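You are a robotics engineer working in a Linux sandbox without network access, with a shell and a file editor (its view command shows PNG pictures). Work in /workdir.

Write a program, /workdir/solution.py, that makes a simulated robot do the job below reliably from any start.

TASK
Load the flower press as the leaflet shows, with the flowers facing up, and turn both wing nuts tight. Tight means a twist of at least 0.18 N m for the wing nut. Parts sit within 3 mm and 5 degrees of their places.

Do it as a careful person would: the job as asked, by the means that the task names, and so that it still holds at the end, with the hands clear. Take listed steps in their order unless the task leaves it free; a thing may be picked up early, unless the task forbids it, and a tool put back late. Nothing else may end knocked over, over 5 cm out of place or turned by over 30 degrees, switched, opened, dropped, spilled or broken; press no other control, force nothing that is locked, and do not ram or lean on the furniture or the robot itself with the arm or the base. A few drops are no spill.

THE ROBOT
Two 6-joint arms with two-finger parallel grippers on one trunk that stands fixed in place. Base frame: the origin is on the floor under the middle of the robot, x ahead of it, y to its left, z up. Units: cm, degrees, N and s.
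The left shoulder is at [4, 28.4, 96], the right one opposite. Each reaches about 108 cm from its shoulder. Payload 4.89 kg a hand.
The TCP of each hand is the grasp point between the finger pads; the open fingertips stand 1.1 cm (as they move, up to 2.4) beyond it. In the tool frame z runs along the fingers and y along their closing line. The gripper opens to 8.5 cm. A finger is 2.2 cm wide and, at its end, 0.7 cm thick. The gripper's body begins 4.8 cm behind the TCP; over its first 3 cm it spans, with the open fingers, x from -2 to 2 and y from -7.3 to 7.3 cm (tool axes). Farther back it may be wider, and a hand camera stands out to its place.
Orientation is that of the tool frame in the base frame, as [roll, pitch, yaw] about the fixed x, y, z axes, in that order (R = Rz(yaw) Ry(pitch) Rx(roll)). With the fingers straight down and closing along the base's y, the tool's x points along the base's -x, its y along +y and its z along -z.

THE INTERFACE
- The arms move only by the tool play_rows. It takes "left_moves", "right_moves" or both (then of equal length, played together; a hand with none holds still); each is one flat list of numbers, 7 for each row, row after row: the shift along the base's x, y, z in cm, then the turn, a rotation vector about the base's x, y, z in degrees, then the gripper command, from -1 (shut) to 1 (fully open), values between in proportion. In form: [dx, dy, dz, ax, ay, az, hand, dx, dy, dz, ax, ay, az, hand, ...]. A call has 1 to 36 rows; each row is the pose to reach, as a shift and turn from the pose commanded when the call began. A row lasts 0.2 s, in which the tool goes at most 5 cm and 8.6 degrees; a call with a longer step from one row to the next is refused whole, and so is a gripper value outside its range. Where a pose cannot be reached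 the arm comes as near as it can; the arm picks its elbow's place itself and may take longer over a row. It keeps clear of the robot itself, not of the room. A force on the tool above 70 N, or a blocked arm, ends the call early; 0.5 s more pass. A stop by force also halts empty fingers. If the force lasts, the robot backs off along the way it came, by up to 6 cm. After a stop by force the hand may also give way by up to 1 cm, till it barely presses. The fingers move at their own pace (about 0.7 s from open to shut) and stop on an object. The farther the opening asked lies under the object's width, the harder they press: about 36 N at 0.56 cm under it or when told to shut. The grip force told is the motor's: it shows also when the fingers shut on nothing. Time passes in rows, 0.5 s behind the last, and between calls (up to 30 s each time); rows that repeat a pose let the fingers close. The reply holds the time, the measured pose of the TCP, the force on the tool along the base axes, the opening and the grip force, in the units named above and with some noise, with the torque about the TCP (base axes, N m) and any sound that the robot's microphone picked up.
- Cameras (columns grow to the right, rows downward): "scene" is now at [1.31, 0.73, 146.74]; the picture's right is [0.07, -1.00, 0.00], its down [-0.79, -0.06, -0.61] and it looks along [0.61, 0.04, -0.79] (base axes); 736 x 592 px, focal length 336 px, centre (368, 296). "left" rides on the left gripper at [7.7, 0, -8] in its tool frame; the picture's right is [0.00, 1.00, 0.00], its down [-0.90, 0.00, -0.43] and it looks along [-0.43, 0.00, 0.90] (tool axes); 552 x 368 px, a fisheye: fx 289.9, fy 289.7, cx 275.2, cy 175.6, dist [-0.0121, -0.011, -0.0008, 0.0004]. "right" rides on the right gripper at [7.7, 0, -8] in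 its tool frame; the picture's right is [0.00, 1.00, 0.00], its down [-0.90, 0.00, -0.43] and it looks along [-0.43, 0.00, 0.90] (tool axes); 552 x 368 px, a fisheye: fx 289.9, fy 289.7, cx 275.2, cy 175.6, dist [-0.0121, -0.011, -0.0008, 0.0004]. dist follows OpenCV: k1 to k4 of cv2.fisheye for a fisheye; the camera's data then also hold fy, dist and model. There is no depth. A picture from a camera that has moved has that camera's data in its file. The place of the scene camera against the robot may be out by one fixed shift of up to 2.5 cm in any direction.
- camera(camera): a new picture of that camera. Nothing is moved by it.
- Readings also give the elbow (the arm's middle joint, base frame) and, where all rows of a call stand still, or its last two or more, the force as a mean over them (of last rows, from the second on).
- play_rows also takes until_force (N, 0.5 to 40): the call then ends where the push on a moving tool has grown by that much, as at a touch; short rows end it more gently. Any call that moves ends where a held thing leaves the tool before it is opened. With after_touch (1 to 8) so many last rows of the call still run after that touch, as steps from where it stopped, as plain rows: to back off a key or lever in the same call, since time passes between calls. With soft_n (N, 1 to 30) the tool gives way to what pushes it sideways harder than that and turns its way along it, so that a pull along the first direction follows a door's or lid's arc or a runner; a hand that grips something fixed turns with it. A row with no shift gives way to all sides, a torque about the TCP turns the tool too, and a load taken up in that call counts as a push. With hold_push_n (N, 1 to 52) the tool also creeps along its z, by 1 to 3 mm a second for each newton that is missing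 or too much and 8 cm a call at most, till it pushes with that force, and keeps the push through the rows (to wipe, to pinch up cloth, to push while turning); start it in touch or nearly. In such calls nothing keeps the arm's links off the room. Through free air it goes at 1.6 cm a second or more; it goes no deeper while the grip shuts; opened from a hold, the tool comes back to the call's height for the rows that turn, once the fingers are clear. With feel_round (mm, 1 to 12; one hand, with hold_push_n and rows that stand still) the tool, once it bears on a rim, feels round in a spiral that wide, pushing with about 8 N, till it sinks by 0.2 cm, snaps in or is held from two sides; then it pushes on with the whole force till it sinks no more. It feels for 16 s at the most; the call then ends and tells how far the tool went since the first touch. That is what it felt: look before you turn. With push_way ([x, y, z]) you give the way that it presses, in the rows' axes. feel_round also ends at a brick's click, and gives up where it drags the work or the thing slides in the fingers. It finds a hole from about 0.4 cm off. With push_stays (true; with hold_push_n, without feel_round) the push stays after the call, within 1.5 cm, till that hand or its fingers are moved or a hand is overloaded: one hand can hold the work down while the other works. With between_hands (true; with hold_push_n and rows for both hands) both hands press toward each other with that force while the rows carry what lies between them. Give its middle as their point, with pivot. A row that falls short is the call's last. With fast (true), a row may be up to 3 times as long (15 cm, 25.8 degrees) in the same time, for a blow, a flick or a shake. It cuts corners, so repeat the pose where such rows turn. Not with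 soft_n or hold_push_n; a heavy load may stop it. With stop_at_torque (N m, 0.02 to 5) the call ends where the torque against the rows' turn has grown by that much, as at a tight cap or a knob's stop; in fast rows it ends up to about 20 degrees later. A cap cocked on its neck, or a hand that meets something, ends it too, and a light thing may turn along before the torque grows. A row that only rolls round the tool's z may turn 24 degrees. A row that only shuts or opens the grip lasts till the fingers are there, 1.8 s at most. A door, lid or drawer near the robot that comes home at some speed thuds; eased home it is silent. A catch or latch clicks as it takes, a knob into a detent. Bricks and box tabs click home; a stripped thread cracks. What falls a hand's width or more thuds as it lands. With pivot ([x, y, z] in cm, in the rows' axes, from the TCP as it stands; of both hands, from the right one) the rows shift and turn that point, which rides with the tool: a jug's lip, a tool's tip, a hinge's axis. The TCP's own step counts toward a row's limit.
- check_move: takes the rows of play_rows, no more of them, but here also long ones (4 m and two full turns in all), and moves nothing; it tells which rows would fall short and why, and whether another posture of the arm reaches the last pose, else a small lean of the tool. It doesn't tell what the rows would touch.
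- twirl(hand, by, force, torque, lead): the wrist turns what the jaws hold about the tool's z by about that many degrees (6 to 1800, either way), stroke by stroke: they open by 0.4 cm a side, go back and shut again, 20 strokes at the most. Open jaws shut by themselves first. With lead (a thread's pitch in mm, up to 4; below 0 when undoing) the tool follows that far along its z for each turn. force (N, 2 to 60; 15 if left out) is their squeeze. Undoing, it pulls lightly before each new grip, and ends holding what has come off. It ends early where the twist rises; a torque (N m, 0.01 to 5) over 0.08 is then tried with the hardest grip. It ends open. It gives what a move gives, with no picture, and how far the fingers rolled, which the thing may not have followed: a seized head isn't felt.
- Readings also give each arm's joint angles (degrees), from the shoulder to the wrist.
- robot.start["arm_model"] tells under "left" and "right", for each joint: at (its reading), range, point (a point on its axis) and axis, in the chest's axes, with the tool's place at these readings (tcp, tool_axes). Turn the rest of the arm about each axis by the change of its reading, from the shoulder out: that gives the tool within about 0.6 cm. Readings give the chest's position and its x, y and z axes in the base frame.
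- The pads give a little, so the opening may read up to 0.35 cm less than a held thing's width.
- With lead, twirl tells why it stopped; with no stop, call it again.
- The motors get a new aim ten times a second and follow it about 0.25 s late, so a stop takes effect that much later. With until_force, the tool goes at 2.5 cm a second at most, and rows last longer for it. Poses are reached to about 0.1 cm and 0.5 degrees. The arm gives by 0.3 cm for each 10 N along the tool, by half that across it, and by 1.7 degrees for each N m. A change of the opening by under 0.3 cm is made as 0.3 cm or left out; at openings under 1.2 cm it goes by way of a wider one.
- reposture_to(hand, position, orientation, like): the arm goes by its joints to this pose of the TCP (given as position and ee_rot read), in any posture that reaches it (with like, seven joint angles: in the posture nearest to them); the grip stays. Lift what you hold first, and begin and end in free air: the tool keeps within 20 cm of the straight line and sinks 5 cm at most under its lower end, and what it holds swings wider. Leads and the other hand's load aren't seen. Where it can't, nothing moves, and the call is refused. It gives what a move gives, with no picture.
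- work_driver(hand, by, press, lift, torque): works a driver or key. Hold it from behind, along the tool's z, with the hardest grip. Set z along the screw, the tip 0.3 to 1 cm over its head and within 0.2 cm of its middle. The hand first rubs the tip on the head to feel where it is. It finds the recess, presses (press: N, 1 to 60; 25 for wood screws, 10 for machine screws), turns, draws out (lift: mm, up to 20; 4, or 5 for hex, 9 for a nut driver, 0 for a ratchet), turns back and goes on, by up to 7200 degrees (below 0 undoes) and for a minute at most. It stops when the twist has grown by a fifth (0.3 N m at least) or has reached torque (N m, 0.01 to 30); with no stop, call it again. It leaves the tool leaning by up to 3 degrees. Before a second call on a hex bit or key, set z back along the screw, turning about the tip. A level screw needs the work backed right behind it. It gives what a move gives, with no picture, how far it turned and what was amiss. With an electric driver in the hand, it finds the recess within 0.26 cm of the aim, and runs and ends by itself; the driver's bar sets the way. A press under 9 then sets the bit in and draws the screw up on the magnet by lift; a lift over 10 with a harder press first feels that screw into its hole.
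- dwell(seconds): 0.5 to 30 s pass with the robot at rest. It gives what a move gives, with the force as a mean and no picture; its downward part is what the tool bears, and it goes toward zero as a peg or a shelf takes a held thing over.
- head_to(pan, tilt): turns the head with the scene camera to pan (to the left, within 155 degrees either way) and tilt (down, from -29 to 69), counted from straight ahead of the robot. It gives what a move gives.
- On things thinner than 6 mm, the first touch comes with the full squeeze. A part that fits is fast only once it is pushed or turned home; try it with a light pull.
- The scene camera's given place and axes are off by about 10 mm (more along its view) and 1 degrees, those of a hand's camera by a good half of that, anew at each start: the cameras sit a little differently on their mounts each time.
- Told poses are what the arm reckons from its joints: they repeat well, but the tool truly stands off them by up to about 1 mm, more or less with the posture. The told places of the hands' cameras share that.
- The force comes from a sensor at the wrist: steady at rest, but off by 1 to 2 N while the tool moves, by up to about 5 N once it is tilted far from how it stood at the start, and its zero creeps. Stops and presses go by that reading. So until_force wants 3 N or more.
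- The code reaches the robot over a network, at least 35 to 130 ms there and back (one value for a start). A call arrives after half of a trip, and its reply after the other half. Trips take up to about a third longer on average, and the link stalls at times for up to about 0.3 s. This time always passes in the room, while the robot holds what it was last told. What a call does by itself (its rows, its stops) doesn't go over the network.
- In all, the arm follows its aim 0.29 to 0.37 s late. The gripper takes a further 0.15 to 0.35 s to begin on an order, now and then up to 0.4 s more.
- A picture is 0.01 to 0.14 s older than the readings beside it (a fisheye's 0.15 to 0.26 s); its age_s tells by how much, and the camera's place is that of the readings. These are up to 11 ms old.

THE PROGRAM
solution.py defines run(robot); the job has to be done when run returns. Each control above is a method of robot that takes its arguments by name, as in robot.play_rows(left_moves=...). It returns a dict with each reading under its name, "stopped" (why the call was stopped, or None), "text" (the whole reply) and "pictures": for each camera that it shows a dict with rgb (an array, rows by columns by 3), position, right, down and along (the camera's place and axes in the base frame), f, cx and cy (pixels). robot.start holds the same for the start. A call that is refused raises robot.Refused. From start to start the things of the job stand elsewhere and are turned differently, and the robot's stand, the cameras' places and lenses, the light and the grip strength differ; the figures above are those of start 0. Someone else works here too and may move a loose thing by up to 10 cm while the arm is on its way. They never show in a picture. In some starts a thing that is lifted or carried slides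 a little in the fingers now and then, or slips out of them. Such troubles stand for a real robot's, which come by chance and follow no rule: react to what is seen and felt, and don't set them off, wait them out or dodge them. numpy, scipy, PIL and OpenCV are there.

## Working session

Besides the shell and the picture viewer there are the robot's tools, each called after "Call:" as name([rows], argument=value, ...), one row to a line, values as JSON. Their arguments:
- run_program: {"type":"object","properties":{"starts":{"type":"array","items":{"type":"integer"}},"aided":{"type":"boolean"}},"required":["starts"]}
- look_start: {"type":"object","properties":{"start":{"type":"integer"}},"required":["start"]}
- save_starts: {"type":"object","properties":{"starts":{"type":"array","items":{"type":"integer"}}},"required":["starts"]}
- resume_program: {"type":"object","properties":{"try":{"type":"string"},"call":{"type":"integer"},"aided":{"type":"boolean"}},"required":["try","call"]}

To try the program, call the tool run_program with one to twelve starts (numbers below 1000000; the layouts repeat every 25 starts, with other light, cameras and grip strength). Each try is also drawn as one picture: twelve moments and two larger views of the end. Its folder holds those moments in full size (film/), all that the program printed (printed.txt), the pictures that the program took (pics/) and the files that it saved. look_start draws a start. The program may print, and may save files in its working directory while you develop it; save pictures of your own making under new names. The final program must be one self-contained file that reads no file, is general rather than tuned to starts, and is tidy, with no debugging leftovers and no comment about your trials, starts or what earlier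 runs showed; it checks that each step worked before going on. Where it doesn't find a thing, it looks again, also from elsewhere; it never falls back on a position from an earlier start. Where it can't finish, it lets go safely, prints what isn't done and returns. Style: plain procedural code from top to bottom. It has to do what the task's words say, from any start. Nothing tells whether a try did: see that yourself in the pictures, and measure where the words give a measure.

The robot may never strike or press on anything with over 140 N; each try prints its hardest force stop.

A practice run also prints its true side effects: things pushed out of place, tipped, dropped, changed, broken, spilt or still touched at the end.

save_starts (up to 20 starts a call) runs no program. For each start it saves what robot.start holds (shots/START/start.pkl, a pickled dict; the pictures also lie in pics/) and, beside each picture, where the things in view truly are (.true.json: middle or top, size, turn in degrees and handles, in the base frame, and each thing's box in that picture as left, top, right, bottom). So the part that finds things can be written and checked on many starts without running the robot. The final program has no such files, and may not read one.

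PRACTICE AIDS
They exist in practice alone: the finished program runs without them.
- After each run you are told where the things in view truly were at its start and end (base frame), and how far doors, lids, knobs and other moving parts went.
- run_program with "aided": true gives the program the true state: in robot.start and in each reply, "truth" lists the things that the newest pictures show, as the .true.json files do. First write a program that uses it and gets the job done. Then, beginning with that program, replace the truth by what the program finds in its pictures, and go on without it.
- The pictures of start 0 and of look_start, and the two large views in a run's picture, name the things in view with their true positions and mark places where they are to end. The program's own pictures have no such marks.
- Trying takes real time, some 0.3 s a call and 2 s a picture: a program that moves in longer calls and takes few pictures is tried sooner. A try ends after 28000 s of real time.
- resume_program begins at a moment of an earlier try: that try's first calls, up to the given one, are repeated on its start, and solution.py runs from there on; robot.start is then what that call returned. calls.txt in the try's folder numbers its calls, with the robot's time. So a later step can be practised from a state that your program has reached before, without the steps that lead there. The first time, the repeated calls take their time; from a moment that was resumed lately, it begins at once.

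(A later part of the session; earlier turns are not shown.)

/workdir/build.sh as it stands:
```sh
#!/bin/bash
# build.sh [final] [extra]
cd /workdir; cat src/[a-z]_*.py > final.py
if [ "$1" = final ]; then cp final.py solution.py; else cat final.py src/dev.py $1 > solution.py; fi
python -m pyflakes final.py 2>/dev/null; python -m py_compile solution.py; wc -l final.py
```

```bash
cd /workdir && cat src/b_arms.py src/f_grip.py
```

```text
# ---------------------------------------------------------------- the arms

def learn_arm(hand):
    model = W.robot.start["arm_model"][hand]
    points, across = np.array(model["point"]), np.array(model["axis"][1])
    to_tool, tool_z = np.array(model["tcp"]) - points[5], np.array(model["tool_axes"])[:, 2]
    return SimpleNamespace(
        side=1 if hand == "left" else -1,
        root=np.array(W.robot.start["chest position"]) + points[0],
        upper=norm(np.cross(points[3] - points[1], across)),
        fore=norm(np.cross(points[4] - points[3], across)),
        aside=abs((points[5] - points[0]) @ across),
        link=norm(np.cross(to_tool, tool_z)), hand=to_tool @ tool_z,
        limits=np.array(model["range"])[[0, 1, 3, 4, 5, 6]])


def other(hand):
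    return HANDS[1 - HANDS.index(hand)]


def posture(hand, pose):
    """The six joint angles for a pose and the place of the forearm's end, or None."""
    arm, along = W.arm[hand], pose[:3, 2]
    wrist = place(pose) - arm.hand * along - arm.root
    radius = norm(wrist[:2])
    if radius < arm.aside + 1:
        return None
    swing = np.arctan2(wrist[1], wrist[0]) + arm.side * np.arcsin(arm.aside / radius)
    out = np.array([np.cos(swing), np.sin(swing), 0])
    across = np.array([-out[1], out[0], 0])
    link = ((along @ out) * Z - along[2] * out) / (np.hypot(along @ out, along[2]) + 1e-9)
    end = wrist - arm.link * link
    far, high = end @ out, end[2]
    bend = (far ** 2 + high ** 2 - arm.upper ** 2 - arm.fore ** 2) / (2 * arm.upper * arm.fore)
    if abs(bend) > 1:
        return None
    elbow = np.arccos(bend)
    shoulder = np.arctan2(far, high) - np.arctan2(arm.fore * np.sin(elbow), arm.upper + arm.fore * bend)
    angles = [-arm.side * swing, shoulder, elbow, shoulder + elbow + np.arctan2(link[2], link @ out),
              np.arccos(-arm.side * across @ along),
              np.arctan2(-arm.side * link @ pose[:3, 1], -link @ pose[:3, 0])]
    return np.degrees(angles), arm.root + end


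def tip(width):
    """How far the fingertips stand beyond the TCP at an opening."""
    return 1.1 + 0.935 * (np.sqrt(5.715 ** 2 - (width / 2 - 0.49) ** 2) - 4.30)


def fingers(width):
    """Points on the fingers and their links at an opening, in the tool frame."""
    profile = ((1.1, 0.0, 0.0), (1.1, 0.7, 0.0), (1.1, 1.1, 1.2), (1.1, 1.4, 2.6), (1.9, 3.0, 4.6))
    return np.array([(along * half, side * (width / 2 + out), tip(width) - back)
                     for (half, out, back), along, side in product(profile, (-1, 0, 1), SIDES)])


def load(hand):
    """Points on what a hand holds, in the tool frame."""
    if W.held is None or hand != W.worker:
        return np.zeros((0, 3))
    return carried(W.held.grip, shape_of(W.held.kind))


def strain(hand, pose, margin=1.0):
    """Zero for an easy pose, more near the arm's limits, infinite where it can't or mustn't go."""
    found = posture(hand, pose)
    if found is None:
        return np.inf
    angles, forearm_end = found
    limits = W.arm[hand].limits
    spare = np.minimum(angles - limits[:, 0], limits[:, 1] - angles)
    balls = np.vstack([carried(pose, HAND_BALLS[:, :3]), forearm_end])
    room = (gaps(balls, W.obstacles) - np.append(HAND_BALLS[:, 3], 7.0)).min()
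    apart = norm((balls - W.arm[other(hand)].root)[:, :2], axis=1).min()
    elbow_in = sind(angles[0]) * sind(min(angles[1], 0))
    leeway = min(spare.min() - 2, (spare[2] - 5) / 2, (angles[1] + 36) / 4, (0.35 - elbow_in) / 0.04, (apart - 35) / 3)
    if leeway < margin or room < 0.2 + 0.3 * max(margin, 0):
        return np.inf
    return (max(0, 28 - spare[2]) / 10 + max(0, 12 - spare[5]) / 10 + max(0, abs(angles[0]) - 55) / 15
            + max(0, 2.5 - room) + max(0, 50 - apart) / 6)


def strain_at(hand, pose, rise=7.0):
    """The strain of working at a pose and of coming down to it."""
    return strain(hand, pose) + strain(hand, shift(Z * rise) @ pose)


def wrist_cost(hand, pose):
    """Prefers the middle of the wrist's range."""
    found = posture(hand, pose)
    return np.inf if found is None else abs(found[0][5]) / 300


def swing_and_yaw(pose):
    axis = np.cross(-Z, pose[:3, 2])
    swing = axis / (norm(axis) + 1e-12) * np.degrees(np.arctan2(norm(axis), -pose[2, 2]))
    return swing, yaw_of(twist(-swing) @ pose @ twist(Y * 180))


def line(start, goal, step=4.0, long_way=False):
    """The rows of a straight move, turning the short or the long way round."""
    (swing0, yaw0), (swing1, yaw1) = swing_and_yaw(start), swing_and_yaw(goal)
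    spin = (yaw1 - yaw0 + 180) % 360 - 180
    spin -= np.copysign(360, spin) * long_way
    path = place(goal) - place(start)
    count = int(max(norm(path) / step, (abs(spin) + norm(swing1 - swing0)) / 8)) + 1
    return [shift(place(start) + f * path) @ twist(swing0 + f * (swing1 - swing0)) @ down(yaw0 + f * spin)
            for f in np.arange(1, count + 1) / count]


def passable(hand, rows, parts, margin):
    """Whether the arm can follow the rows from where it is and keep the given points of the hand clear."""
    points = np.array([carried(row, parts) for row in rows])
    points = np.vstack([points, (points[1:] + points[:-1]) / 2]).reshape(-1, 3)
    rows = [row for row in rows if not np.allclose(row, W.aim[hand])]
    if gaps(points, W.obstacles).min() < 1.0 or any(np.isinf(strain(hand, row, margin)) for row in rows):
        return False
    wrists = [posture(hand, row)[0][5] for row in rows]
    return np.abs(np.diff(wrists)).max(initial=0) < 90


def crossing(hand, start, goal, parts, margin):
    """Rows that go up, across and down to a pose, or None; a long way leads over all that may stand on the board."""
    far = norm((place(goal) - place(start))[:2]) > 14
    for height in W.top + np.roll([0, 6, 10, 13, 17, 22, 30, 38], -2 * far):
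        one, two = (shift(Z * max(0, height - end[2, 3])) @ end for end in (start, goal))
        for long_way in (False, True):
            across = line(one, two, long_way=long_way)
            if passable(hand, [one] + across, parts, margin):
                return line(start, one) + across + line(two, goal)
    return None


def yaw_ahead(hand, target):
    return np.degrees(np.arctan2(*(target - W.arm[hand].root)[1::-1]))


def route(hand, goal, width):
    """Rows to a pose, straight across or else by way of easy poses nearer to the shoulder."""
    start = W.aim[hand]
    parts = np.vstack([fingers(width), fingers(W.width[hand]), load(hand)])
    hubs = [level(W.arm[hand].root, yaw_ahead(hand, place(end))) @ shift((50, 0, 6)) @ down(0) for end in (start, goal)]
    for margin, stops in product((0, -4), ([], hubs[:1], hubs[1:], hubs)):
        poses = [start, *stops, goal]
        legs = [crossing(hand, one, two, parts, margin) for one, two in zip(poses, poses[1:])]
        if all(legs):
            return sum(legs, [])
    raise Trouble(f"the {hand} arm has no way there")


def measured(hand):
    pose = shift(W.reply[hand + "_position"])
    pose[:3, :3] = Rotation.from_euler("xyz", W.reply[hand + "_ee_rot"], degrees=True).as_matrix()
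    return pose


def opening(hand):
    return W.reply[hand + "_gripper_width"]


def play(hand, rows, width=None, rest=2, **options):
    """Leads the hand through the rows. True where a touch, twist or feeling that was asked for ended it."""
    if width is not None:
        W.width[hand] = width
    grip = np.clip(2 * W.width[hand] / FULL_OPEN - 1, -1, 1)
    rows = rows + rows[-1:] * rest
    while rows:
        start, numbers, count = W.aim[hand], [], 0
        for row in rows[:36]:
            spin = turn_of(row @ inv(start))
            if norm(spin) > 160:
                break
            numbers += [*(place(row) - place(start)), *spin, grip]
            count += 1
        try:
            W.reply = W.robot.play_rows(**{hand + "_moves": [float(n) for n in numbers]}, **options)
        except W.robot.Refused as refusal:
            raise Trouble(f"a move was refused: {refusal}") from None
        W.aim[hand], rows = rows[count - 1], rows[count:]
        if "hold_push_n" in options:
            creep = Z * (measured(hand)[2, 3] - GIVE * options["hold_push_n"] - W.aim[hand][2, 3])
            W.aim[hand], *rows = [shift(creep) @ row for row in [W.aim[hand]] + rows]
        stopped, short = W.reply["stopped"], "out of reach" in W.reply["text"]
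        if stopped or short:
            W.aim[hand] = measured(hand)
            if stopped and ("asked" in stopped or "feel_round" in options):
                return True
            raise Trouble(stopped or f"the {hand} arm fell short")
    return False


def move(hand, goal, width=None, step=4.0, **options):
    return play(hand, line(W.aim[hand], goal, step), width, **options)


def lift(hand, height, **options):
    return move(hand, shift(Z * height) @ W.aim[hand], **options)


def set_opening(hand, width):
    """Opens or shuts the fingers; a thing that jolts between them may cut the first go short."""
    try:
        play(hand, [W.aim[hand]], width, rest=3)
    except Trouble as trouble:
        if "left the tool" not in str(trouble):
            raise
        play(hand, [W.aim[hand]], rest=3)


def settle(hand, goal):
    """Moves to a pose in free air and takes out what the arm is off by."""
    move(hand, goal)
    for _ in range(3):
        now = measured(hand)
        miss, spin = place(goal) - place(now), turn_of(goal @ inv(now))
        if np.abs(miss).max() < 0.06 and abs(spin[2]) < 0.25 and norm(spin) < 0.8:
            break
        gain = 1.0 if norm(miss) > 0.2 else 0.7
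        W.aim[hand] = shift(place(goal) - gain * miss) @ twist(-gain * spin) @ axes(goal)
        move(hand, goal)


def park(hand):
    home = shift(W.arm[hand].root + (38, 22 * W.arm[hand].side, 20)) @ down(40 * W.arm[hand].side)
    if norm(place(W.aim[hand]) - place(home)) > 1:
        play(hand, route(hand, home, W.width[hand]))


def travel(hand, goal, width=None):
    """Takes the hand to a pose in free air, with the other arm out of the way."""
    park(other(hand))
    W.worker = hand
    if norm(place(measured(hand)) - place(W.aim[hand])) > 0.25:
        W.aim[hand] = measured(hand)
    play(hand, route(hand, goal, W.width[hand] if width is None else width), width)


def loose(*kinds):
    return [thing for thing in W.loose if thing.kind in kinds]


def forget(thing):
    W.loose = [one for one in W.loose if one is not thing]
    survey_obstacles()


def stack_height():
    return BASE[2] + sum(size_of(kind)[2] for kind in W.stack)


def bolt(side, height):
    """The point on a bolt's axis at a height above the board."""
    return carried(W.base, (side * BOLT_X, 0, height))


def things_on_board(but=None):
    """Boxes for the press, the racks' rails, the washers' pegs and the loose parts."""
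    boxes = [box(W.base, BASE), box(W.base, (*BLOTTER[:2], stack_height()))]
    boxes += [box(shift(bolt(side, 0)), (0.6, 0.6, BOLT_TOP)) for side in SIDES]
    boxes += [box(shift(bolt(side, BOLT_TOP - 1)), (NUT[0], NUT[0], NUT[2] + 1)) for side in W.nuts]
    boxes += [box(rack @ shift((side * RAIL_X, 0, -RAIL[2])), RAIL) for rack in W.racks for side in SIDES]
    boxes += [box(shift(peg), (1.2, 1.2, 1.2)) for peg in W.pegs]
    return boxes + [box(thing.pose, size_of(thing.kind)) for thing in W.loose if thing is not but]


def survey_obstacles():
    """What the arms keep clear of: the table, the leaflet and basket behind the board, and what is on it."""
    slope = W.board @ shift((0, 19.3, -1)) @ twist(-X * 28.5)
    W.obstacles = [box(W.board @ shift(-Z * 20), (300, 300, 20)), box(slope @ shift(Y * 20), (110, 40, 32)),
                   box(W.board @ shift(Y * 49), (110, 40, 38))] + things_on_board()


# ---------------------------------------------------------------- taking and placing

def holding(hand, width, tolerance=0.3):
    return abs(opening(hand) - width) < tolerance and W.reply[hand + "_gripper_force"] > 4


def underside(thing):
    return carried(thing.pose, shape_of(thing.kind))[:, 2].min()


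def room_at(points, thing):
    """How far each point is from all that stands higher than a thing lies, up to 5 cm."""
    standing = [(pose, half) for pose, half in things_on_board(but=thing)
                if pose[2, 3] + np.abs(pose[2, :3]) @ half > underside(thing) + 0.3]
    return np.minimum(gaps(points, standing), 5) if standing else np.full(len(points), 5.0)


def grip_cost(hand, thing, grasp, spread, rise=7.0):
    """How hard a grasp is for the arm, how tight for the open fingers, and whether it has failed before."""
    cost = strain_at(hand, grasp, rise)
    if np.isinf(cost):
        return cost
    room = room_at(np.vstack([carried(grasp @ shift(-Z * back), fingers(spread)) for back in (0, 1.5, 3)]), thing).min()
    failed = sum(norm(place(grasp) - place(one)) < 1 and norm(turn_of(inv(one) @ grasp)) < 12 for one in W.missed)
    return cost + 3 * failed + 3 * max(0, 0.7 - room) if room > 0.15 else np.inf


def take(hand, thing, grasp, spread, width, approach=Z):
    """Comes in on a thing along a direction, feeling for what it lies on; grips it, checks that and lifts it."""
    W.spread = spread
    W.missed.append(grasp)
    travel(hand, shift(approach * 3) @ grasp, spread)
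    settle(hand, shift(approach * 1.5) @ grasp)
    advance, clear = (tip(width) - tip(spread)) * -(grasp[:3, 2] @ approach), 0.0
    if move(hand, shift(-approach * (advance + 0.2)) @ grasp, step=0.15, until_force=4):
        clear = max(0.0, (place(measured(hand)) - place(grasp)) @ approach + advance + 0.02)
        if clear > advance + 0.8:
            raise Trouble(f"the fingers met something on the way to the {thing.kind}")
    if clear and thing.kind == "washer":
        # Only tips that bear on the ground catch so low a rim; one that is caught askew would shoot out of a hard grip.
        lift(hand, -0.1)
        set_opening(hand, width - 0.15)
        if not -0.06 < opening(hand) - width < 0.015:
            raise Trouble("the fingers did not catch the washer's rim")
    else:
        settle(hand, shift(approach * clear) @ grasp)
    set_opening(hand, max(0.0, width - 0.8))
    if not holding(hand, width):
        raise Trouble(f"the fingers did not get hold of the {thing.kind}")
    W.missed.pop()
    short = place(inv(measured(hand)) @ grasp) * (1, 0, 1)
    thing.grip, thing.width, W.held = shift(short) @ inv(grasp) @ thing.pose, width, thing
    forget(thing)
    lift(hand, 3)
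    if not holding(hand, width):
        raise Trouble(f"the {thing.kind} has slipped out")


def let_go(hand, retreat=Z * 4):
    """Opens the hand and draws it back; what it held is a loose part again."""
    if W.held is not None:
        W.held.pose = measured(hand) @ W.held.grip
        W.loose.append(W.held)
        W.held, W.let_go_at = None, swing_and_yaw(measured(hand))[1]
        survey_obstacles()
    set_opening(hand, max(W.spread, W.width[hand]))
    move(hand, shift(retreat) @ W.aim[hand])


def lower_onto(hand, goal, floor):
    """Lowers the held thing to its goal, or till the fingertips are just over the floor beside it."""
    pose = goal @ inv(W.held.grip)
    lowest = carried(pose, fingers(opening(hand)))[:, 2].min()
    if move(hand, shift(Z * max(0.03, floor + 0.12 - lowest)) @ pose, step=0.3, until_force=8):
        lift(hand, 0.1)


def free_places(kind, attitudes, but=None):
    """Clear places on the board for a part in the given attitudes, cheap where they are near the press's front."""
    wanted = np.array([np.clip(carried(inv(W.board), place(W.base))[0], -8, 8), -8, 0])
    spots = carried(W.board, list(product(np.arange(-33, 34, 3), np.arange(-12, 13, 3), [0])))
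    clear = gaps(spots, things_on_board(but))
    places = []
    for spot, room in zip(spots[clear > 3.5], clear[clear > 3.5]):
        cost = norm(carried(inv(W.board), spot) - wanted) / 12 + max(0, 7 - room) / 3
        places += [(cost, shift(spot - Z * carried(attitude, shape_of(kind))[:, 2].min()) @ attitude)
                   for attitude in attitudes]
    return sorted(places, key=lambda option: option[0])


def best_place(hand, thing, grip, places, spread):
    """The cheapest of the places that the hand can bring a thing to with a grip; a nut has to be taken up there again."""
    best = np.inf, None
    for cost, pose in places:
        there = SimpleNamespace(kind=thing.kind, pose=pose)
        if cost < best[0]:
            cost += grip_cost(hand, there, pose @ inv(grip), spread, 5)
        if cost < best[0] and thing.kind in ORDER and room_at(carried(pose, shape_of(thing.kind)), there).min() < 1:
            continue
        if cost < best[0] and thing.kind == "nut":
            there.pose = level(place(pose), yaw_of(pose)) if tilt_of(pose) < 45 else pose
            cost += min(10, cheapest(hub_grasps(there) if tilt_of(pose) < 45 else wing_grasps(there))[0] / 2)
        best = cheapest([best, (cost, pose)])
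    return best


def empty_racks(but=None):
    return [rack @ twist(Z * way) for rack, way in product(W.racks, (0, 180))
            if all(norm(place(rack) - place(card.pose)) > 7.5 for card in loose(*ORDER) if card is not but)]


def set_down(hand, goal=None, retreat=Z * 4):
    """Puts the held thing down at a goal, else on a free place; a layer rather on an empty rack."""
    thing = W.held
    if goal is None:
        attitude = np.eye(4) if thing.kind in ORDER else axes(measured(hand) @ thing.grip)
        if thing.kind == "nut" and tilt_of(attitude) > 45:
            attitude = min((twist(X * 90) @ twist(Z * 19 * side) for side in SIDES),
                           key=lambda lying: tilt_of(lying @ inv(thing.grip)))
        attitudes = [twist(Z * yaw) @ attitude for yaw in range(0, 360, 30)]
        places = [(-3, rack) for rack in empty_racks() if thing.kind in ORDER] + free_places(thing.kind, attitudes)
        _, goal = best_place(hand, thing, thing.grip, places, W.spread)
        if goal is None:
            raise Trouble(f"there is no place to put the {thing.kind} down")
    travel(hand, shift(Z * 2) @ goal @ inv(thing.grip))
    settle(hand, shift(Z * 1.2) @ goal @ inv(thing.grip))
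    lower_onto(hand, goal, W.top)
    let_go(hand, retreat)


def press_flat(hand, point):
    """Pushes a part that hangs cocked down to a point, with room for a bolt between the fingers; True if it goes."""
    gap = 1.0
    _, pose = cheapest((strain_at(hand, pose) + wrist_cost(hand, pose), pose)
                       for pose in (shift(point + Z * tip(gap)) @ down(yaw) for yaw in range(0, 360, 30)))
    travel(hand, shift(Z * 3) @ pose, gap)
    settle(hand, shift(Z * 2) @ pose)
    move(hand, shift(-Z * 0.3) @ pose, step=0.15, until_force=12)
    left = measured(hand)[2, 3] - pose[2, 3]
    lift(hand, 4)
    return abs(left) < 0.25


def misses_at(thing):
    return sum(norm((place(grasp) - place(thing.pose))[:2]) < 3 + size_of(thing.kind)[0] / 2 for grasp in W.missed)


def holds_for_shoving(thing, way):
    """Where the fingertips can work on a part to slide it one way: cost, their place, and whether they bear on it."""
    size = size_of(thing.kind)
    middle = carried(thing.pose, Z * size[2] / 2)
    if thing.kind == "nut":
        return [(out, (middle + out * way) * (1, 1, 0) + Z * (underside(thing) + 0.3), False) for out in (0, 0.7)]
    holds = [(3 + out, middle + out * way - Z * 0.5, True) for out in (0.3, 0.75)
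             if thing.kind == "washer" or tilt_of(thing.pose) < 8]
    if thing.kind in ORDER:
        rear = carried(thing.pose, -np.rint(way @ thing.pose[:3, :3]) * size * (0.5, 0.5, 0))
        holds += [(0, (rear - 1.6 * way) * (1, 1, 0) + Z * max(W.top + 0.15, rear[2] - 0.6), False)]
    return holds


def plan_shoving(thing):
    """The best way to slide a part to more room on the board: cost, hand, pose, opening, bearing on it or not, direction."""
    points, plans = carried(thing.pose, shape_of(thing.kind)), []
    heading = yaw_of(thing.pose if thing.kind in ORDER else W.base)
    for way in carried(twist(Z * heading), ring(4 if thing.kind in ORDER else 12)):
        rooms = np.array([room_at(points + far * way, thing) for far in (1, 2.5, 4)])
        astray = gaps(points + 5 * way, [box(W.board @ shift(-Y * 2), (*BOARD - (14, 10), 20))]).mean()
        to_press = gaps(points + 5 * way, [box(W.base, BASE)]).clip(0, 5).mean()
        cost = 2 * astray - rooms.min(1).sum() - 2 * rooms.mean() - 5 * to_press
        for (extra, spot, bearing), hand, yaw in product(holds_for_shoving(thing, way), HANDS, range(0, 360, 30)):
            pose = shift(spot + Z * tip(0.0)) @ down(heading + yaw)
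            spread = (0.8 + 2 * np.abs((points - spot) @ pose[:3, 1]).max()) * (thing.kind == "nut")
            tried = sum(norm(place(one) - place(pose)) < 0.6 for one in W.missed)
            ease = grip_cost(hand, thing, pose, spread, 4) + grip_cost(hand, thing, shift(5 * way) @ pose, spread, 4) / 2
            plans.append((cost + extra + ease + 3 * tried, hand, pose, spread, bearing, way))
    return cheapest(plans)


def shove(thing):
    """Slides a part that can't be taken where it lies, gently, as the board would slide too."""
    cost, hand, pose, spread, bearing, way = plan_shoving(thing)
    if np.isinf(cost):
        give_up_on(thing)
        raise Trouble(f"the {thing.kind} is out of reach")
    W.missed.append(pose)
    highest = carried(thing.pose, shape_of(thing.kind))[:, 2].max()
    travel(hand, shift(Z * (highest + tip(0.0) + 1.5 - pose[2, 3])) @ pose, spread)
    if move(hand, pose, step=0.2, until_force=4):
        lift(hand, -0.1 if bearing else 0.1)
    set_opening(hand, 0.0)
    move(hand, shift(5 * way) @ W.aim[hand], step=0.4, until_force=5)
    thing.pose = shift((place(W.aim[hand]) - place(pose)) * (0.8, 0.8, 0)) @ thing.pose
    set_opening(hand, spread)
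    lift(hand, 4)
    return False


# ---------------------------------------------------------------- aiming at the press

def measure_base(hand, view):
    """Updates the base's pose from a picture; if it has been moved, finds it and says so."""
    pose, share = base_near(view, W.base)
    off = norm((place(pose) - place(W.base))[:2])
    W.astray = share < (0.5 if off < 0.25 else 0.7)
    moved = W.astray or off > 0.5
    if not W.astray:
        note_base(pose)
    elif W.held is not None and W.held.kind in ORDER:
        raise Trouble("the press is not at its place")
    else:
        search_base(hand)
    return moved


def sight_base(hand):
    """Measures the base from close above, across its length so that a held layer leaves its ends in sight."""
    for _ in range(3):
        yaws = sorted(yaw_of(W.base) + np.array([90, -90]), key=lambda yaw: -cosd(yaw - swing_and_yaw(W.aim[hand])[1]))
        view = look_at(hand, place(W.base) + Z * BASE[2], 17, yaws, ahead=13)
        if not measure_base(hand, view):
            return view
    raise Trouble("the press does not stay in its place")


def check_grip(view):
    """Measures where the held thing sits now; it may have slid or swung between the pads."""
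    thing = W.held
    if not holding(view.hand, thing.width):
        raise Trouble(f"the {thing.kind} has slipped out")
    if thing.kind == "nut":
        pose, share = nut_in_hand(view, view.tool @ thing.grip)
    elif thing.kind == "washer":
        pose, share = best_fit([view], [view.tool @ thing.grip @ shift(X * slide) for slide in (0, 0.4, -0.4)],
                               washer_outline, (0.5, 0.05, 0.02, 0.05, 0.3, 0.01), reaches=(0.3, 0.2, 0.1), needed=16)
    else:
        pads = Z * (tip(thing.width) - 0.3)
        guesses = [view.tool @ shift(pads + X * slide) @ twist(Y * pitch) @ shift(-pads) @ thing.grip for pitch, slide in
                   ((0, 0), (5, 0), (-5, 0), (0, 0.5), (0, -0.5), (11, 0), (-11, 0), (18, 0), (-18, 0))]
        pose, share = best_fit([view], guesses, card_outline(thing.kind), (0.5, 0.2, 0.3, 0.1, 4, 1),
                               reaches=(0.4, 0.25, 0.12))
    if share > 0.6:
        thing.grip = inv(view.tool) @ pose
    elif thing.kind in ORDER:
        raise Trouble(f"the held {thing.kind} layer can't be made out")


def line_up(hand, seat):
    """Brings the held thing to a pose given in the base's frame, after a fresh look at both."""
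    check_grip(sight_base(hand))
    over = W.base @ seat @ inv(W.held.grip)
    travel(hand, shift(Z * 1.5) @ over)
    settle(hand, over)


def tries_round(step):
    """Offsets to try one after the other: none, twice, then rings around."""
    return np.vstack([np.zeros((2, 3)), step * ring(4)[[0, 2, 1, 3]], 1.8 * step * ring(8)[1::2]])
```

```bash
cd /workdir && ./build.sh
```

```text
2039 final.py
```

Call:
run_program(starts=[300,301,302,303,304,305,306,307,308,309,310,311])

```text
start 300: the program ran to its end; ended at 1275 s after 573 calls; force stops 0; side effects: none; picture: runs/044_start300/film.png
truly, at the start (base frame, cm): press base middle [68.2, 9.6, 78.2], turned -107.0 degrees; pink flower blotter middle [43.4, 20.1, 76.2], turned -45.0 degrees; plain blotter middle [49.3, 26.0, 76.2], turned -45.0 degrees; blue flower blotter middle [86.8, -11.4, 76.2], turned -45.0 degrees; plain blotter middle [37.5, 14.1, 76.2], turned -45.0 degrees; yellow flower blotter middle [55.3, 32.0, 76.3], turned -45.0 degrees; plain blotter middle [92.8, -5.5, 76.3], turned -45.0 degrees; press plate middle [80.9, -17.4, 76.6], turned -45.0 degrees; washer middle [72.5, -20.1, 75.9], turned -45.0 degrees; washer middle [78.1, -25.8, 75.9], turned -45.0 degrees; wing nut middle [56.2, 2.5, 75.9], turned -45.0 degrees; wing nut middle [63.3, -4.6, 75.9], turned -45.0 degrees; flower pressing board middle [65.1, 4.3, 75.1], turned -45.0 degrees; grey silicone mat middle [72.9, 8.9, 74.1], turned -135.0 degrees; flower press leaflet middle [91.5, 19.4, 87.4], turned -45.0 degrees; large blue mat middle [96.5, -39.2, 74.0], turned -141.0 degrees
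truly, at the end (base frame, cm): press base middle [68.2, 10.2, 78.2], turned -107.0 degrees; pink flower blotter middle [68.3, 10.3, 77.0], turned -107.0 degrees; plain blotter middle [68.1, 10.3, 78.2], turned -107.0 degrees; blue flower blotter middle [68.2, 10.2, 77.8], turned -108.0 degrees; plain blotter middle [68.3, 10.3, 77.4], turned -108.0 degrees; yellow flower blotter middle [68.1, 10.2, 78.6], turned -107.0 degrees; plain blotter middle [68.2, 10.2, 79.0], turned -107.0 degrees; press plate middle [68.2, 10.3, 79.8], turned -107.0 degrees; washer middle [70.6, 17.8, 80.5], turned 94.0 degrees; washer middle [65.8, 2.5, 80.5], turned -40.0 degrees; wing nut middle [70.6, 17.8, 81.6], turned -87.0 degrees; wing nut middle [65.8, 2.5, 81.5], turned -41.0 degrees; cling film box middle [67.8, 60.1, 93.1], turned -135.0 degrees; transfer tape roll middle [70.1, 72.0, 90.7], turned -135.0 degrees; baking paper roll middle [72.2, 57.4, 88.7], turned -135.0 degrees; grey woven basket middle [74.5, 61.4, 85.8], turned -135.0 degrees

start 301: the program ran to its end; ended at 1496 s after 643 calls; force stops 0; side effects: none; picture: runs/044_start301/film.png
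truly, at the start (base frame, cm): press base middle [67.7, 16.6, 78.2], turned -121.0 degrees; pink flower blotter middle [47.0, 23.6, 76.2], turned -45.0 degrees; plain blotter middle [52.9, 29.6, 76.2], turned -45.0 degrees; blue flower blotter middle [90.4, -7.9, 76.2], turned -45.0 degrees; plain blotter middle [41.0, 17.7, 76.2], turned -45.0 degrees; yellow flower blotter middle [58.8, 35.5, 76.3], turned -45.0 degrees; plain blotter middle [96.3, -2.0, 76.3], turned -45.0 degrees; press plate middle [84.4, -13.9, 76.6], turned -45.0 degrees; washer middle [76.0, -16.6, 75.9], turned -45.0 degrees; washer middle [81.7, -22.3, 75.9], turned -45.0 degrees; wing nut middle [74.4, 3.6, 75.8], turned -13.0 degrees; wing nut middle [70.8, 6.0, 75.8], turned -157.0 degrees; flower pressing board middle [68.6, 7.8, 75.1], turned -45.0 degrees; large blue mat middle [100.1, -35.7, 74.0], turned -141.0 degrees; grey silicone mat middle [76.4, 12.4, 74.1], turned -135.0 degrees
truly, at the end (base frame, cm): press base middle [68.1, 16.3, 78.2], turned -122.0 degrees; pink flower blotter middle [68.1, 16.3, 77.0], turned -122.0 degrees; plain blotter middle [68.1, 16.3, 78.2], turned -122.0 degrees; blue flower blotter middle [68.2, 16.4, 77.8], turned -122.0 degrees; plain blotter middle [68.1, 16.3, 77.4], turned -121.0 degrees; yellow flower blotter middle [68.1, 16.2, 78.6], turned -121.0 degrees; plain blotter middle [68.1, 16.3, 79.0], turned -122.0 degrees; press plate middle [68.1, 16.3, 79.8], turned -122.0 degrees; washer middle [72.3, 23.1, 80.5], turned 154.0 degrees; washer middle [63.9, 9.5, 80.5], turned -151.0 degrees; wing nut middle [63.9, 9.5, 81.5], turned 124.0 degrees; wing nut middle [72.3, 23.1, 81.6], turned -114.0 degrees; cling film box middle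 [71.4, 63.6, 93.1], turned -135.0 degrees; transfer tape roll middle [73.7, 75.5, 90.6], turned -135.0 degrees; baking paper roll middle [75.8, 60.9, 88.7], turned -135.0 degrees

start 302: the program ran to its end; ended at 1356 s after 572 calls; force stops 0; side effects: none; picture: runs/044_start302/film.png
truly, at the start (base frame, cm): press base middle [79.2, 0.9, 78.2], turned -159.0 degrees; pink flower blotter middle [46.9, 16.6, 76.2], turned -45.0 degrees; plain blotter middle [52.9, 22.5, 76.2], turned -45.0 degrees; blue flower blotter middle [90.4, -15.0, 76.2], turned -45.0 degrees; plain blotter middle [41.0, 10.6, 76.2], turned -45.0 degrees; yellow flower blotter middle [58.8, 28.4, 76.3], turned -45.0 degrees; plain blotter middle [96.3, -9.0, 76.3], turned -45.0 degrees; press plate middle [84.4, -20.9, 76.6], turned -45.0 degrees; washer middle [76.0, -23.7, 75.9], turned -45.0 degrees; washer middle [81.7, -29.3, 75.9], turned -45.0 degrees; wing nut middle [62.2, 5.1, 75.8], turned -31.0 degrees; wing nut middle [64.8, -5.3, 75.7], turned -60.0 degrees; flower pressing board middle [68.6, 0.7, 75.1], turned -45.0 degrees; grey silicone mat middle [76.4, 5.4, 74.1], turned -135.0 degrees
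truly, at the end (base frame, cm): press base middle [80.1, 0.4, 78.2], turned -159.0 degrees; pink flower blotter middle [80.2, 0.4, 77.0], turned 21.0 degrees; plain blotter middle [80.2, 0.4, 78.2], turned 20.0 degrees; blue flower blotter middle [80.2, 0.4, 77.8], turned 21.0 degrees; plain blotter middle [80.2, 0.4, 77.4], turned 21.0 degrees; yellow flower blotter middle [80.2, 0.4, 78.6], turned 21.0 degrees; plain blotter middle [80.1, 0.4, 79.0], turned 21.0 degrees; press plate middle [80.2, 0.4, 79.8], turned 21.0 degrees; washer middle [72.7, -2.5, 80.5], turned 43.0 degrees; washer middle [87.5, 3.3, 80.6], turned 172.0 degrees; wing nut middle [87.6, 3.3, 81.6], turned -142.0 degrees; wing nut middle [72.6, -2.5, 81.5], turned 88.0 degrees; cling film box middle [71.4, 56.5, 93.1], turned -135.0 degrees; transfer tape roll middle [73.7, 68.5, 90.6], turned -135.0 degrees; baking paper roll middle [75.8, 53.9, 88.7], turned -135.0 degrees

start 303: the program ran to its end; ended at 1287 s after 552 calls; force stops 0; side effects: none; picture: runs/044_start303/film.png
truly, at the start (base frame, cm): press base middle [69.1, 2.8, 78.2], turned -113.0 degrees; pink flower blotter middle [46.9, 9.5, 76.2], turned -45.0 degrees; plain blotter middle [52.9, 15.4, 76.2], turned -45.0 degrees; blue flower blotter middle [90.4, -22.0, 76.2], turned -45.0 degrees; plain blotter middle [41.0, 3.5, 76.2], turned -45.0 degrees; yellow flower blotter middle [58.8, 21.4, 76.3], turned -45.0 degrees; plain blotter middle [96.3, -16.1, 76.3], turned -45.0 degrees; press plate middle [84.4, -28.0, 76.6], turned -45.0 degrees; washer middle [76.0, -30.7, 75.9], turned -45.0 degrees; washer middle [81.7, -36.4, 75.9], turned -45.0 degrees; wing nut middle [75.1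, -7.4, 75.8], turned 75.0 degrees; wing nut middle [72.6, -14.6, 75.8], turned 91.0 degrees; flower pressing board middle [68.6, -6.4, 75.1], turned -45.0 degrees; grey silicone mat middle [76.4, -1.7, 74.1], turned -135.0 degrees; stencil wallet middle [81.0, 39.3, 90.7], turned -135.0 degrees
truly, at the end (base frame, cm): press base middle [69.0, 2.6, 78.2], turned -115.0 degrees; pink flower blotter middle [69.0, 2.6, 77.0], turned -115.0 degrees; plain blotter middle [69.1, 2.6, 78.2], turned -114.0 degrees; blue flower blotter middle [69.0, 2.6, 77.8], turned -114.0 degrees; plain blotter middle [69.0, 2.7, 77.4], turned -114.0 degrees; yellow flower blotter middle [69.1, 2.6, 78.6], turned -114.0 degrees; plain blotter middle [69.0, 2.7, 79.0], turned -115.0 degrees; press plate middle [69.0, 2.7, 79.8], turned -115.0 degrees; washer middle [65.7, -4.7, 80.5], turned -1.0 degrees; wing nut middle [65.7, -4.7, 81.5], turned 77.0 degrees; wing nut middle [72.4, 9.9, 81.6], turned 94.0 degrees; cling film box middle [71.4, 49.5, 93.1], turned -135.0 degrees; transfer tape roll middle [73.7, 61.4, 90.6], turned -135.0 degrees

start 304: the program ran to its end; ended at 1357 s after 598 calls; force stops 0; side effects: none; picture: runs/044_start304/film.png
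truly, at the start (base frame, cm): press base middle [68.6, 14.8, 78.2], turned -45.0 degrees; pink flower blotter middle [43.4, 27.2, 76.2], turned -45.0 degrees; plain blotter middle [49.4, 33.1, 76.2], turned -45.0 degrees; blue flower blotter middle [86.8, -4.4, 76.2], turned -45.0 degrees; plain blotter middle [37.5, 21.2, 76.2], turned -45.0 degrees; yellow flower blotter middle [55.3, 39.0, 76.3], turned -45.0 degrees; plain blotter middle [92.8, 1.6, 76.3], turned -45.0 degrees; press plate middle [80.9, -10.3, 76.6], turned -45.0 degrees; washer middle [72.5, -13.1, 75.9], turned -45.0 degrees; washer middle [78.1, -18.7, 75.9], turned -45.0 degrees; wing nut middle [67.7, 0.3, 75.7], turned 180.0 degrees; wing nut middle [63.1, 10.7, 75.8], turned -48.0 degrees; stencil wallet middle [77.5, 57.0, 90.7], turned -135.0 degrees; cling film box middle [67.8, 67.1, 93.2], turned -135.0 degrees; baking paper roll middle [72.2, 64.4, 88.8], turned -135.0 degrees; flower pressing board middle [65.1, 11.3, 75.1], turned -45.0 degrees
truly, at the end (base frame, cm): press base middle [68.9, 14.9, 78.2], turned -48.0 degrees; pink flower blotter middle [68.9, 14.8, 77.0], turned -47.0 degrees; plain blotter middle [68.9, 14.8, 77.4], turned -48.0 degrees; blue flower blotter middle [69.0, 14.9, 77.8], turned -48.0 degrees; plain blotter middle [68.9, 14.9, 78.2], turned -47.0 degrees; yellow flower blotter middle [68.9, 14.8, 78.6], turned -48.0 degrees; plain blotter middle [68.9, 14.9, 79.0], turned -47.0 degrees; press plate middle [69.0, 14.8, 79.8], turned -48.0 degrees; washer middle [63.6, 20.8, 80.5], turned -175.0 degrees; washer middle [74.4, 8.9, 80.5], turned 71.0 degrees; wing nut middle [63.5, 20.7, 81.6], turned -84.0 degrees; wing nut middle [74.3,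 8.9, 81.6], turned 83.0 degrees; cling film box middle [67.8, 67.1, 93.1], turned -135.0 degrees; baking paper roll middle [72.3, 64.5, 88.7], turned -135.0 degrees; transfer tape roll middle [70.1, 79.1, 90.6], turned -135.0 degrees; stencil wallet middle [77.6, 57.1, 90.6], turned -135.0 degrees

start 305: the program ran to its end; ended at 1433 s after 613 calls; force stops 0; side effects: none; picture: runs/044_start305/film.png
truly, at the start (base frame, cm): press base middle [67.7, 27.8, 78.2], turned -55.0 degrees; pink flower blotter middle [43.4, 34.2, 76.2], turned -45.0 degrees; plain blotter middle [49.3, 40.2, 76.2], turned -45.0 degrees; blue flower blotter middle [86.8, 2.7, 76.2], turned -45.0 degrees; plain blotter middle [37.5, 28.3, 76.2], turned -45.0 degrees; yellow flower blotter middle [55.3, 46.1, 76.3], turned -45.0 degrees; plain blotter middle [92.8, 8.6, 76.3], turned -45.0 degrees; press plate middle [80.9, -3.2, 76.6], turned -45.0 degrees; washer middle [72.5, -6.0, 75.9], turned -45.0 degrees; washer middle [78.1, -11.7, 75.9], turned -45.0 degrees; wing nut middle [54.0, 18.5, 75.7], turned 19.0 degrees; wing nut middle [63.5, 15.9, 75.8], turned -171.0 degrees; flower pressing board middle [65.0, 18.4, 75.1], turned -45.0 degrees; grey silicone mat middle [72.9, 23.1, 74.1], turned -135.0 degrees; flower press leaflet middle [91.5, 33.6, 87.4], turned -45.0 degrees; stencil wallet middle [77.4, 64.0, 90.7], turned -135.0 degrees
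truly, at the end (base frame, cm): press base middle [67.3, 27.4, 78.2], turned -62.0 degrees; pink flower blotter middle [67.3, 27.4, 77.0], turned -63.0 degrees; plain blotter middle [67.4, 27.4, 77.4], turned -62.0 degrees; blue flower blotter middle [67.3, 27.4, 77.8], turned -63.0 degrees; plain blotter middle [67.4, 27.4, 79.0], turned -63.0 degrees; yellow flower blotter middle [67.3, 27.4, 78.6], turned -63.0 degrees; plain blotter middle [67.4, 27.4, 78.2], turned -63.0 degrees; press plate middle [67.3, 27.5, 79.8], turned -63.0 degrees; washer middle [63.7, 34.5, 80.5], turned -86.0 degrees; washer middle [71.0, 20.3, 80.5], turned 138.0 degrees; wing nut middle [63.6, 34.5, 81.6], turned 52.0 degrees; wing nut middle [71.0, 20.3, 81.6], turned -166.0 degrees; cling film box middle [67.8, 74.2, 93.1], turned -135.0 degrees; baking paper roll middle [72.2, 71.5, 88.7], turned -135.0 degrees; stencil wallet middle [77.6, 64.2, 90.6], turned -135.0 degrees; transfer tape roll middle [70.1, 86.1, 90.6], turned -135.0 degrees

start 306: the program ran to its end; ended at 1442 s after 604 calls; force stops 0; side effects: none; picture: runs/044_start306/film.png
truly, at the start (base frame, cm): press base middle [76.7, 13.6, 78.2], turned 151.0 degrees; pink flower blotter middle [47.0, 23.6, 76.2], turned -45.0 degrees; plain blotter middle [52.9, 29.6, 76.2], turned -45.0 degrees; blue flower blotter middle [90.4, -7.9, 76.2], turned -45.0 degrees; plain blotter middle [41.0, 17.7, 76.2], turned -45.0 degrees; yellow flower blotter middle [58.8, 35.5, 76.3], turned -45.0 degrees; plain blotter middle [96.3, -2.0, 76.3], turned -45.0 degrees; press plate middle [84.4, -13.9, 76.6], turned -45.0 degrees; washer middle [76.0, -16.6, 75.9], turned -45.0 degrees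; washer middle [81.7, -22.3, 75.9], turned -45.0 degrees; wing nut middle [63.4, 3.7, 75.7], turned 74.0 degrees; wing nut middle [62.4, 8.9, 75.8], turned -68.0 degrees; flower pressing board middle [68.6, 7.8, 75.1], turned -45.0 degrees; grey silicone mat middle [76.4, 12.4, 74.1], turned -135.0 degrees; stencil wallet middle [81.0, 53.4, 90.7], turned -135.0 degrees
truly, at the end (base frame, cm): press base middle [77.0, 13.4, 78.2], turned 149.0 degrees; pink flower blotter middle [77.0, 13.4, 77.1], turned -32.0 degrees; plain blotter middle [77.0, 13.4, 78.2], turned -32.0 degrees; blue flower blotter middle [77.1, 13.4, 77.8], turned -32.0 degrees; plain blotter middle [77.0, 13.4, 77.5], turned -32.0 degrees; yellow flower blotter middle [77.0, 13.4, 78.6], turned -32.0 degrees; plain blotter middle [77.0, 13.4, 79.0], turned -32.0 degrees; press plate middle [77.1, 13.3, 79.8], turned -32.0 degrees; washer middle [70.2, 17.6, 80.5], turned -147.0 degrees; washer middle [83.9, 9.3, 80.5], turned 123.0 degrees; wing nut middle [83.9, 9.3, 81.6], turned -132.0 degrees; wing nut middle [70.2, 17.6, 81.6], turned -91.0 degrees; cling film box middle [71.4, 63.6, 93.1], turned -135.0 degrees; transfer tape roll middle [73.7, 75.5, 90.6], turned -135.0 degrees; baking paper roll middle [75.8, 60.9, 88.7], turned -135.0 degrees

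start 307: the program ran to its end; ended at 1345 s after 564 calls; force stops 0; side effects: none; picture: runs/044_start307/film.png
truly, at the start (base frame, cm): press base middle [72.6, 15.1, 78.2], turned -56.0 degrees; pink flower blotter middle [43.4, 27.2, 76.2], turned -45.0 degrees; plain blotter middle [49.4, 33.1, 76.2], turned -45.0 degrees; blue flower blotter middle [86.8, -4.4, 76.2], turned -45.0 degrees; plain blotter middle [37.5, 21.2, 76.2], turned -45.0 degrees; yellow flower blotter middle [55.3, 39.0, 76.3], turned -45.0 degrees; plain blotter middle [92.8, 1.6, 76.3], turned -45.0 degrees; press plate middle [80.9, -10.3, 76.6], turned -45.0 degrees; washer middle [72.5, -13.1, 75.9], turned -45.0 degrees; washer middle [78.1, -18.7, 75.9], turned -45.0 degrees; wing nut middle [68.2, 3.3, 75.8], turned -5.0 degrees; wing nut middle [59.7, 6.8, 75.7], turned -30.0 degrees; grey silicone mat middle [72.9, 16.0, 74.1], turned -135.0 degrees; flower pressing board middle [65.1, 11.3, 75.1], turned -45.0 degrees; flower press leaflet middle [91.6, 26.5, 87.4], turned -45.0 degrees; stencil wallet middle [77.5, 57.0, 90.7], turned -135.0 degrees
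truly, at the end (base frame, cm): press base middle [72.6, 14.9, 78.2], turned -59.0 degrees; pink flower blotter middle [72.7, 14.8, 77.0], turned -59.0 degrees; plain blotter middle [72.6, 14.8, 77.4], turned -59.0 degrees; blue flower blotter middle [72.6, 14.8, 77.8], turned -59.0 degrees; plain blotter middle [72.6, 14.9, 78.2], turned -59.0 degrees; yellow flower blotter middle [72.6, 14.8, 78.6], turned -59.0 degrees; plain blotter middle [72.7, 14.8, 79.0], turned -59.0 degrees; press plate middle [72.6, 14.9, 79.8], turned -59.0 degrees; washer middle [76.8, 8.0, 80.5], turned -137.0 degrees; wing nut middle [68.5, 21.7, 81.6], turned -86.0 degrees; wing nut middle [76.7, 8.0, 81.6], turned 49.0 degrees; cling film box middle [67.8, 67.1, 93.1], turned -135.0 degrees; baking paper roll middle [72.2, 64.5, 88.7], turned -135.0 degrees; transfer tape roll middle [70.2, 79.1, 90.7], turned -135.0 degrees; stencil wallet middle [77.6, 57.1, 90.6], turned -135.0 degrees; grey woven basket middle [74.6, 68.5, 85.8], turned -135.0 degrees

start 308: the program ran to its end; ended at 1406 s after 593 calls; force stops 0; side effects: none; picture: runs/044_start308/film.png
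truly, at the start (base frame, cm): press base middle [72.1, 4.2, 78.2], turned -45.0 degrees; pink flower blotter middle [47.0, 16.5, 76.2], turned -45.0 degrees; plain blotter middle [52.9, 22.5, 76.2], turned -45.0 degrees; blue flower blotter middle [90.4, -15.0, 76.2], turned -45.0 degrees; plain blotter middle [41.0, 10.6, 76.2], turned -45.0 degrees; yellow flower blotter middle [58.8, 28.4, 76.3], turned -45.0 degrees; plain blotter middle [96.3, -9.1, 76.3], turned -45.0 degrees; press plate middle [84.4, -20.9, 76.6], turned -45.0 degrees; washer middle [76.0, -23.7, 75.9], turned -45.0 degrees; washer middle [81.7, -29.3, 75.9], turned -45.0 degrees; wing nut middle [66.5, -5.3, 75.7], turned 27.0 degrees; wing nut middle [63.7, 1.2, 75.8], turned -106.0 degrees; flower pressing board middle [68.6, 0.7, 75.1], turned -45.0 degrees; grey silicone mat middle [76.4, 5.4, 74.1], turned -135.0 degrees; stencil wallet middle [81.0, 46.3, 90.7], turned -135.0 degrees; flower press leaflet middle [95.1, 15.9, 87.4], turned -45.0 degrees
truly, at the end (base frame, cm): press base middle [74.6, 2.9, 78.2], turned -51.0 degrees; pink flower blotter middle [74.7, 2.9, 77.0], turned -51.0 degrees; plain blotter middle [74.6, 2.9, 77.4], turned -51.0 degrees; blue flower blotter middle [74.6, 2.9, 77.8], turned -51.0 degrees; plain blotter middle [74.6, 2.9, 78.2], turned -51.0 degrees; yellow flower blotter middle [74.7, 2.9, 78.6], turned -51.0 degrees; plain blotter middle [74.6, 2.9, 79.0], turned -51.0 degrees; press plate middle [74.6, 3.0, 79.8], turned -51.0 degrees; washer middle [79.6, -3.3, 80.5], turned -121.0 degrees; wing nut middle [69.5, 9.1, 81.6], turned 80.0 degrees; wing nut middle [79.7, -3.2, 81.6], turned 71.0 degrees; cling film box middle [71.4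, 56.5, 93.1], turned -135.0 degrees; transfer tape roll middle [73.7, 68.5, 90.6], turned -135.0 degrees; baking paper roll middle [75.8, 53.9, 88.7], turned -135.0 degrees

start 309: the program ran to its end; ended at 1298 s after 579 calls; force stops 0; side effects: none; picture: runs/044_start309/film.png
truly, at the start (base frame, cm): press base middle [59.7, -27.0, 78.2], turned -32.0 degrees; pink flower blotter middle [49.9, -6.5, 76.2], turned -90.0 degrees; plain blotter middle [58.3, -6.5, 76.2], turned -90.0 degrees; blue flower blotter middle [58.3, -59.5, 76.2], turned -90.0 degrees; plain blotter middle [41.5, -6.5, 76.2], turned -90.0 degrees; yellow flower blotter middle [66.7, -6.5, 76.3], turned -90.0 degrees; plain blotter middle [66.7, -59.5, 76.3], turned -90.0 degrees; press plate middle [49.9, -59.5, 76.6], turned -90.0 degrees; washer middle [42.0, -55.5, 75.9], turned -90.0 degrees; washer middle [42.0, -63.5, 75.9], turned -90.0 degrees; wing nut middle [45.7, -26.4, 75.7], turned -108.0 degrees; wing nut middle [48.1, -40.4, 75.7], turned -26.0 degrees; flower pressing board middle [54.0, -33.0, 75.1], turned -90.0 degrees
truly, at the end (base frame, cm): press base middle [60.1, -26.9, 78.2], turned -35.0 degrees; pink flower blotter middle [60.1, -26.9, 77.0], turned -35.0 degrees; plain blotter middle [60.1, -26.9, 78.2], turned -35.0 degrees; blue flower blotter middle [60.1, -27.0, 77.8], turned -35.0 degrees; plain blotter middle [60.1, -27.0, 77.4], turned -35.0 degrees; yellow flower blotter middle [60.2, -27.0, 78.6], turned -35.0 degrees; plain blotter middle [60.1, -26.9, 79.0], turned -35.0 degrees; press plate middle [60.2, -27.0, 79.8], turned -35.0 degrees; washer middle [53.6, -22.2, 80.5], turned -12.0 degrees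; washer middle [66.6, -31.5, 80.5], turned 32.0 degrees; wing nut middle [66.6, -31.5, 81.6], turned 90.0 degrees; wing nut middle [53.6, -22.2, 81.5], turned 109.0 degrees

start 310: the program ran to its end; ended at 1280 s after 562 calls; force stops 0; side effects: none; picture: runs/044_start310/film.png
truly, at the start (base frame, cm): press base middle [75.6, 0.7, 78.2], turned -45.0 degrees; pink flower blotter middle [50.5, 13.0, 76.2], turned -45.0 degrees; plain blotter middle [56.4, 18.9, 76.2], turned -45.0 degrees; blue flower blotter middle [93.9, -18.5, 76.2], turned -45.0 degrees; plain blotter middle [44.5, 7.1, 76.2], turned -45.0 degrees; yellow flower blotter middle [62.4, 24.9, 76.3], turned -45.0 degrees; plain blotter middle [99.8, -12.6, 76.3], turned -45.0 degrees; press plate middle [88.0, -24.5, 76.6], turned -45.0 degrees; washer middle [79.6, -27.2, 75.9], turned -45.0 degrees; washer middle [85.2, -32.9, 75.9], turned -45.0 degrees; wing nut middle [66.5, 0.3, 75.8], turned 138.0 degrees; wing nut middle [72.3, -7.3, 75.8], turned 121.0 degrees; flower pressing board middle [72.1, -2.8, 75.1], turned -45.0 degrees; grey silicone mat middle [80.0, 1.8, 74.1], turned -135.0 degrees
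truly, at the end (base frame, cm): press base middle [75.5, 0.6, 78.2], turned -51.0 degrees; pink flower blotter middle [75.4, 0.7, 77.0], turned -51.0 degrees; plain blotter middle [75.4, 0.6, 78.2], turned -51.0 degrees; blue flower blotter middle [75.5, 0.6, 77.8], turned -50.0 degrees; plain blotter middle [75.5, 0.7, 77.4], turned -51.0 degrees; yellow flower blotter middle [75.5, 0.6, 78.6], turned -51.0 degrees; plain blotter middle [75.5, 0.6, 79.0], turned -51.0 degrees; press plate middle [75.4, 0.6, 79.8], turned -51.0 degrees; washer middle [80.5, -5.6, 80.5], turned -118.0 degrees; wing nut middle [80.5, -5.6, 81.6], turned -63.0 degrees; wing nut middle [70.4, 6.8, 81.6], turned 88.0 degrees; cling film box middle [74.9, 53.0, 93.1], turned -135.0 degrees; transfer tape roll middle [77.2, 64.9, 90.7], turned -135.0 degrees

start 311: the program ran to its end; ended at 669 s after 255 calls; force stops 0; side effects: none; picture: runs/044_start311/film.png
truly, at the start (base frame, cm): press base middle [72.1, 25.5, 78.2], turned -45.0 degrees; pink flower blotter middle [46.9, 37.8, 76.2], turned -45.0 degrees; plain blotter middle [52.9, 43.7, 76.2], turned -45.0 degrees; blue flower blotter middle [90.4, 6.2, 76.2], turned -45.0 degrees; plain blotter middle [41.0, 31.8, 76.2], turned -45.0 degrees; yellow flower blotter middle [58.8, 49.6, 76.3], turned -45.0 degrees; plain blotter middle [96.3, 12.2, 76.3], turned -45.0 degrees; press plate middle [84.4, 0.3, 76.6], turned -45.0 degrees; washer middle [76.0, -2.5, 75.9], turned -45.0 degrees; washer middle [81.7, -8.1, 75.9], turned -45.0 degrees; wing nut middle [65.0, 16.0, 75.7], turned -17.0 degrees; wing nut middle [68.4, 19.0, 75.8], turned 45.0 degrees; flower pressing board middle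 [68.6, 21.9, 75.1], turned -45.0 degrees
truly, at the end (base frame, cm): press base middle [72.1, 25.5, 78.2], turned -45.0 degrees; pink flower blotter middle [72.1, 25.5, 77.0], turned -45.0 degrees; plain blotter middle [72.2, 25.5, 77.4], turned -45.0 degrees; blue flower blotter middle [72.2, 25.5, 77.8], turned -45.0 degrees; plain blotter middle [72.2, 25.5, 78.2], turned -45.0 degrees; yellow flower blotter middle [58.8, 49.6, 76.3], turned -45.0 degrees; plain blotter middle [96.3, 12.2, 76.3], turned -45.0 degrees; press plate middle [84.4, 0.3, 76.6], turned -45.0 degrees; washer middle [76.0, -2.5, 75.9], turned -45.0 degrees; washer middle [81.7, -8.1, 75.9], turned -45.0 degrees; wing nut middle [64.8, 16.1, 75.7], turned -17.0 degrees; wing nut middle [68.3, 18.8, 75.7], turned 45.0 degrees; cling film box middle [71.3, 77.7, 93.2], turned -135.0 degrees; baking paper roll middle [75.7, 75.0, 88.8], turned -135.0 degrees; stencil wallet middle [81.0, 67.6, 90.7], turned -135.0 degrees
Stopped: the yellow is out of reach. Not done: loading layer 5 (yellow), loading layer 6 (plain), loading laye
```

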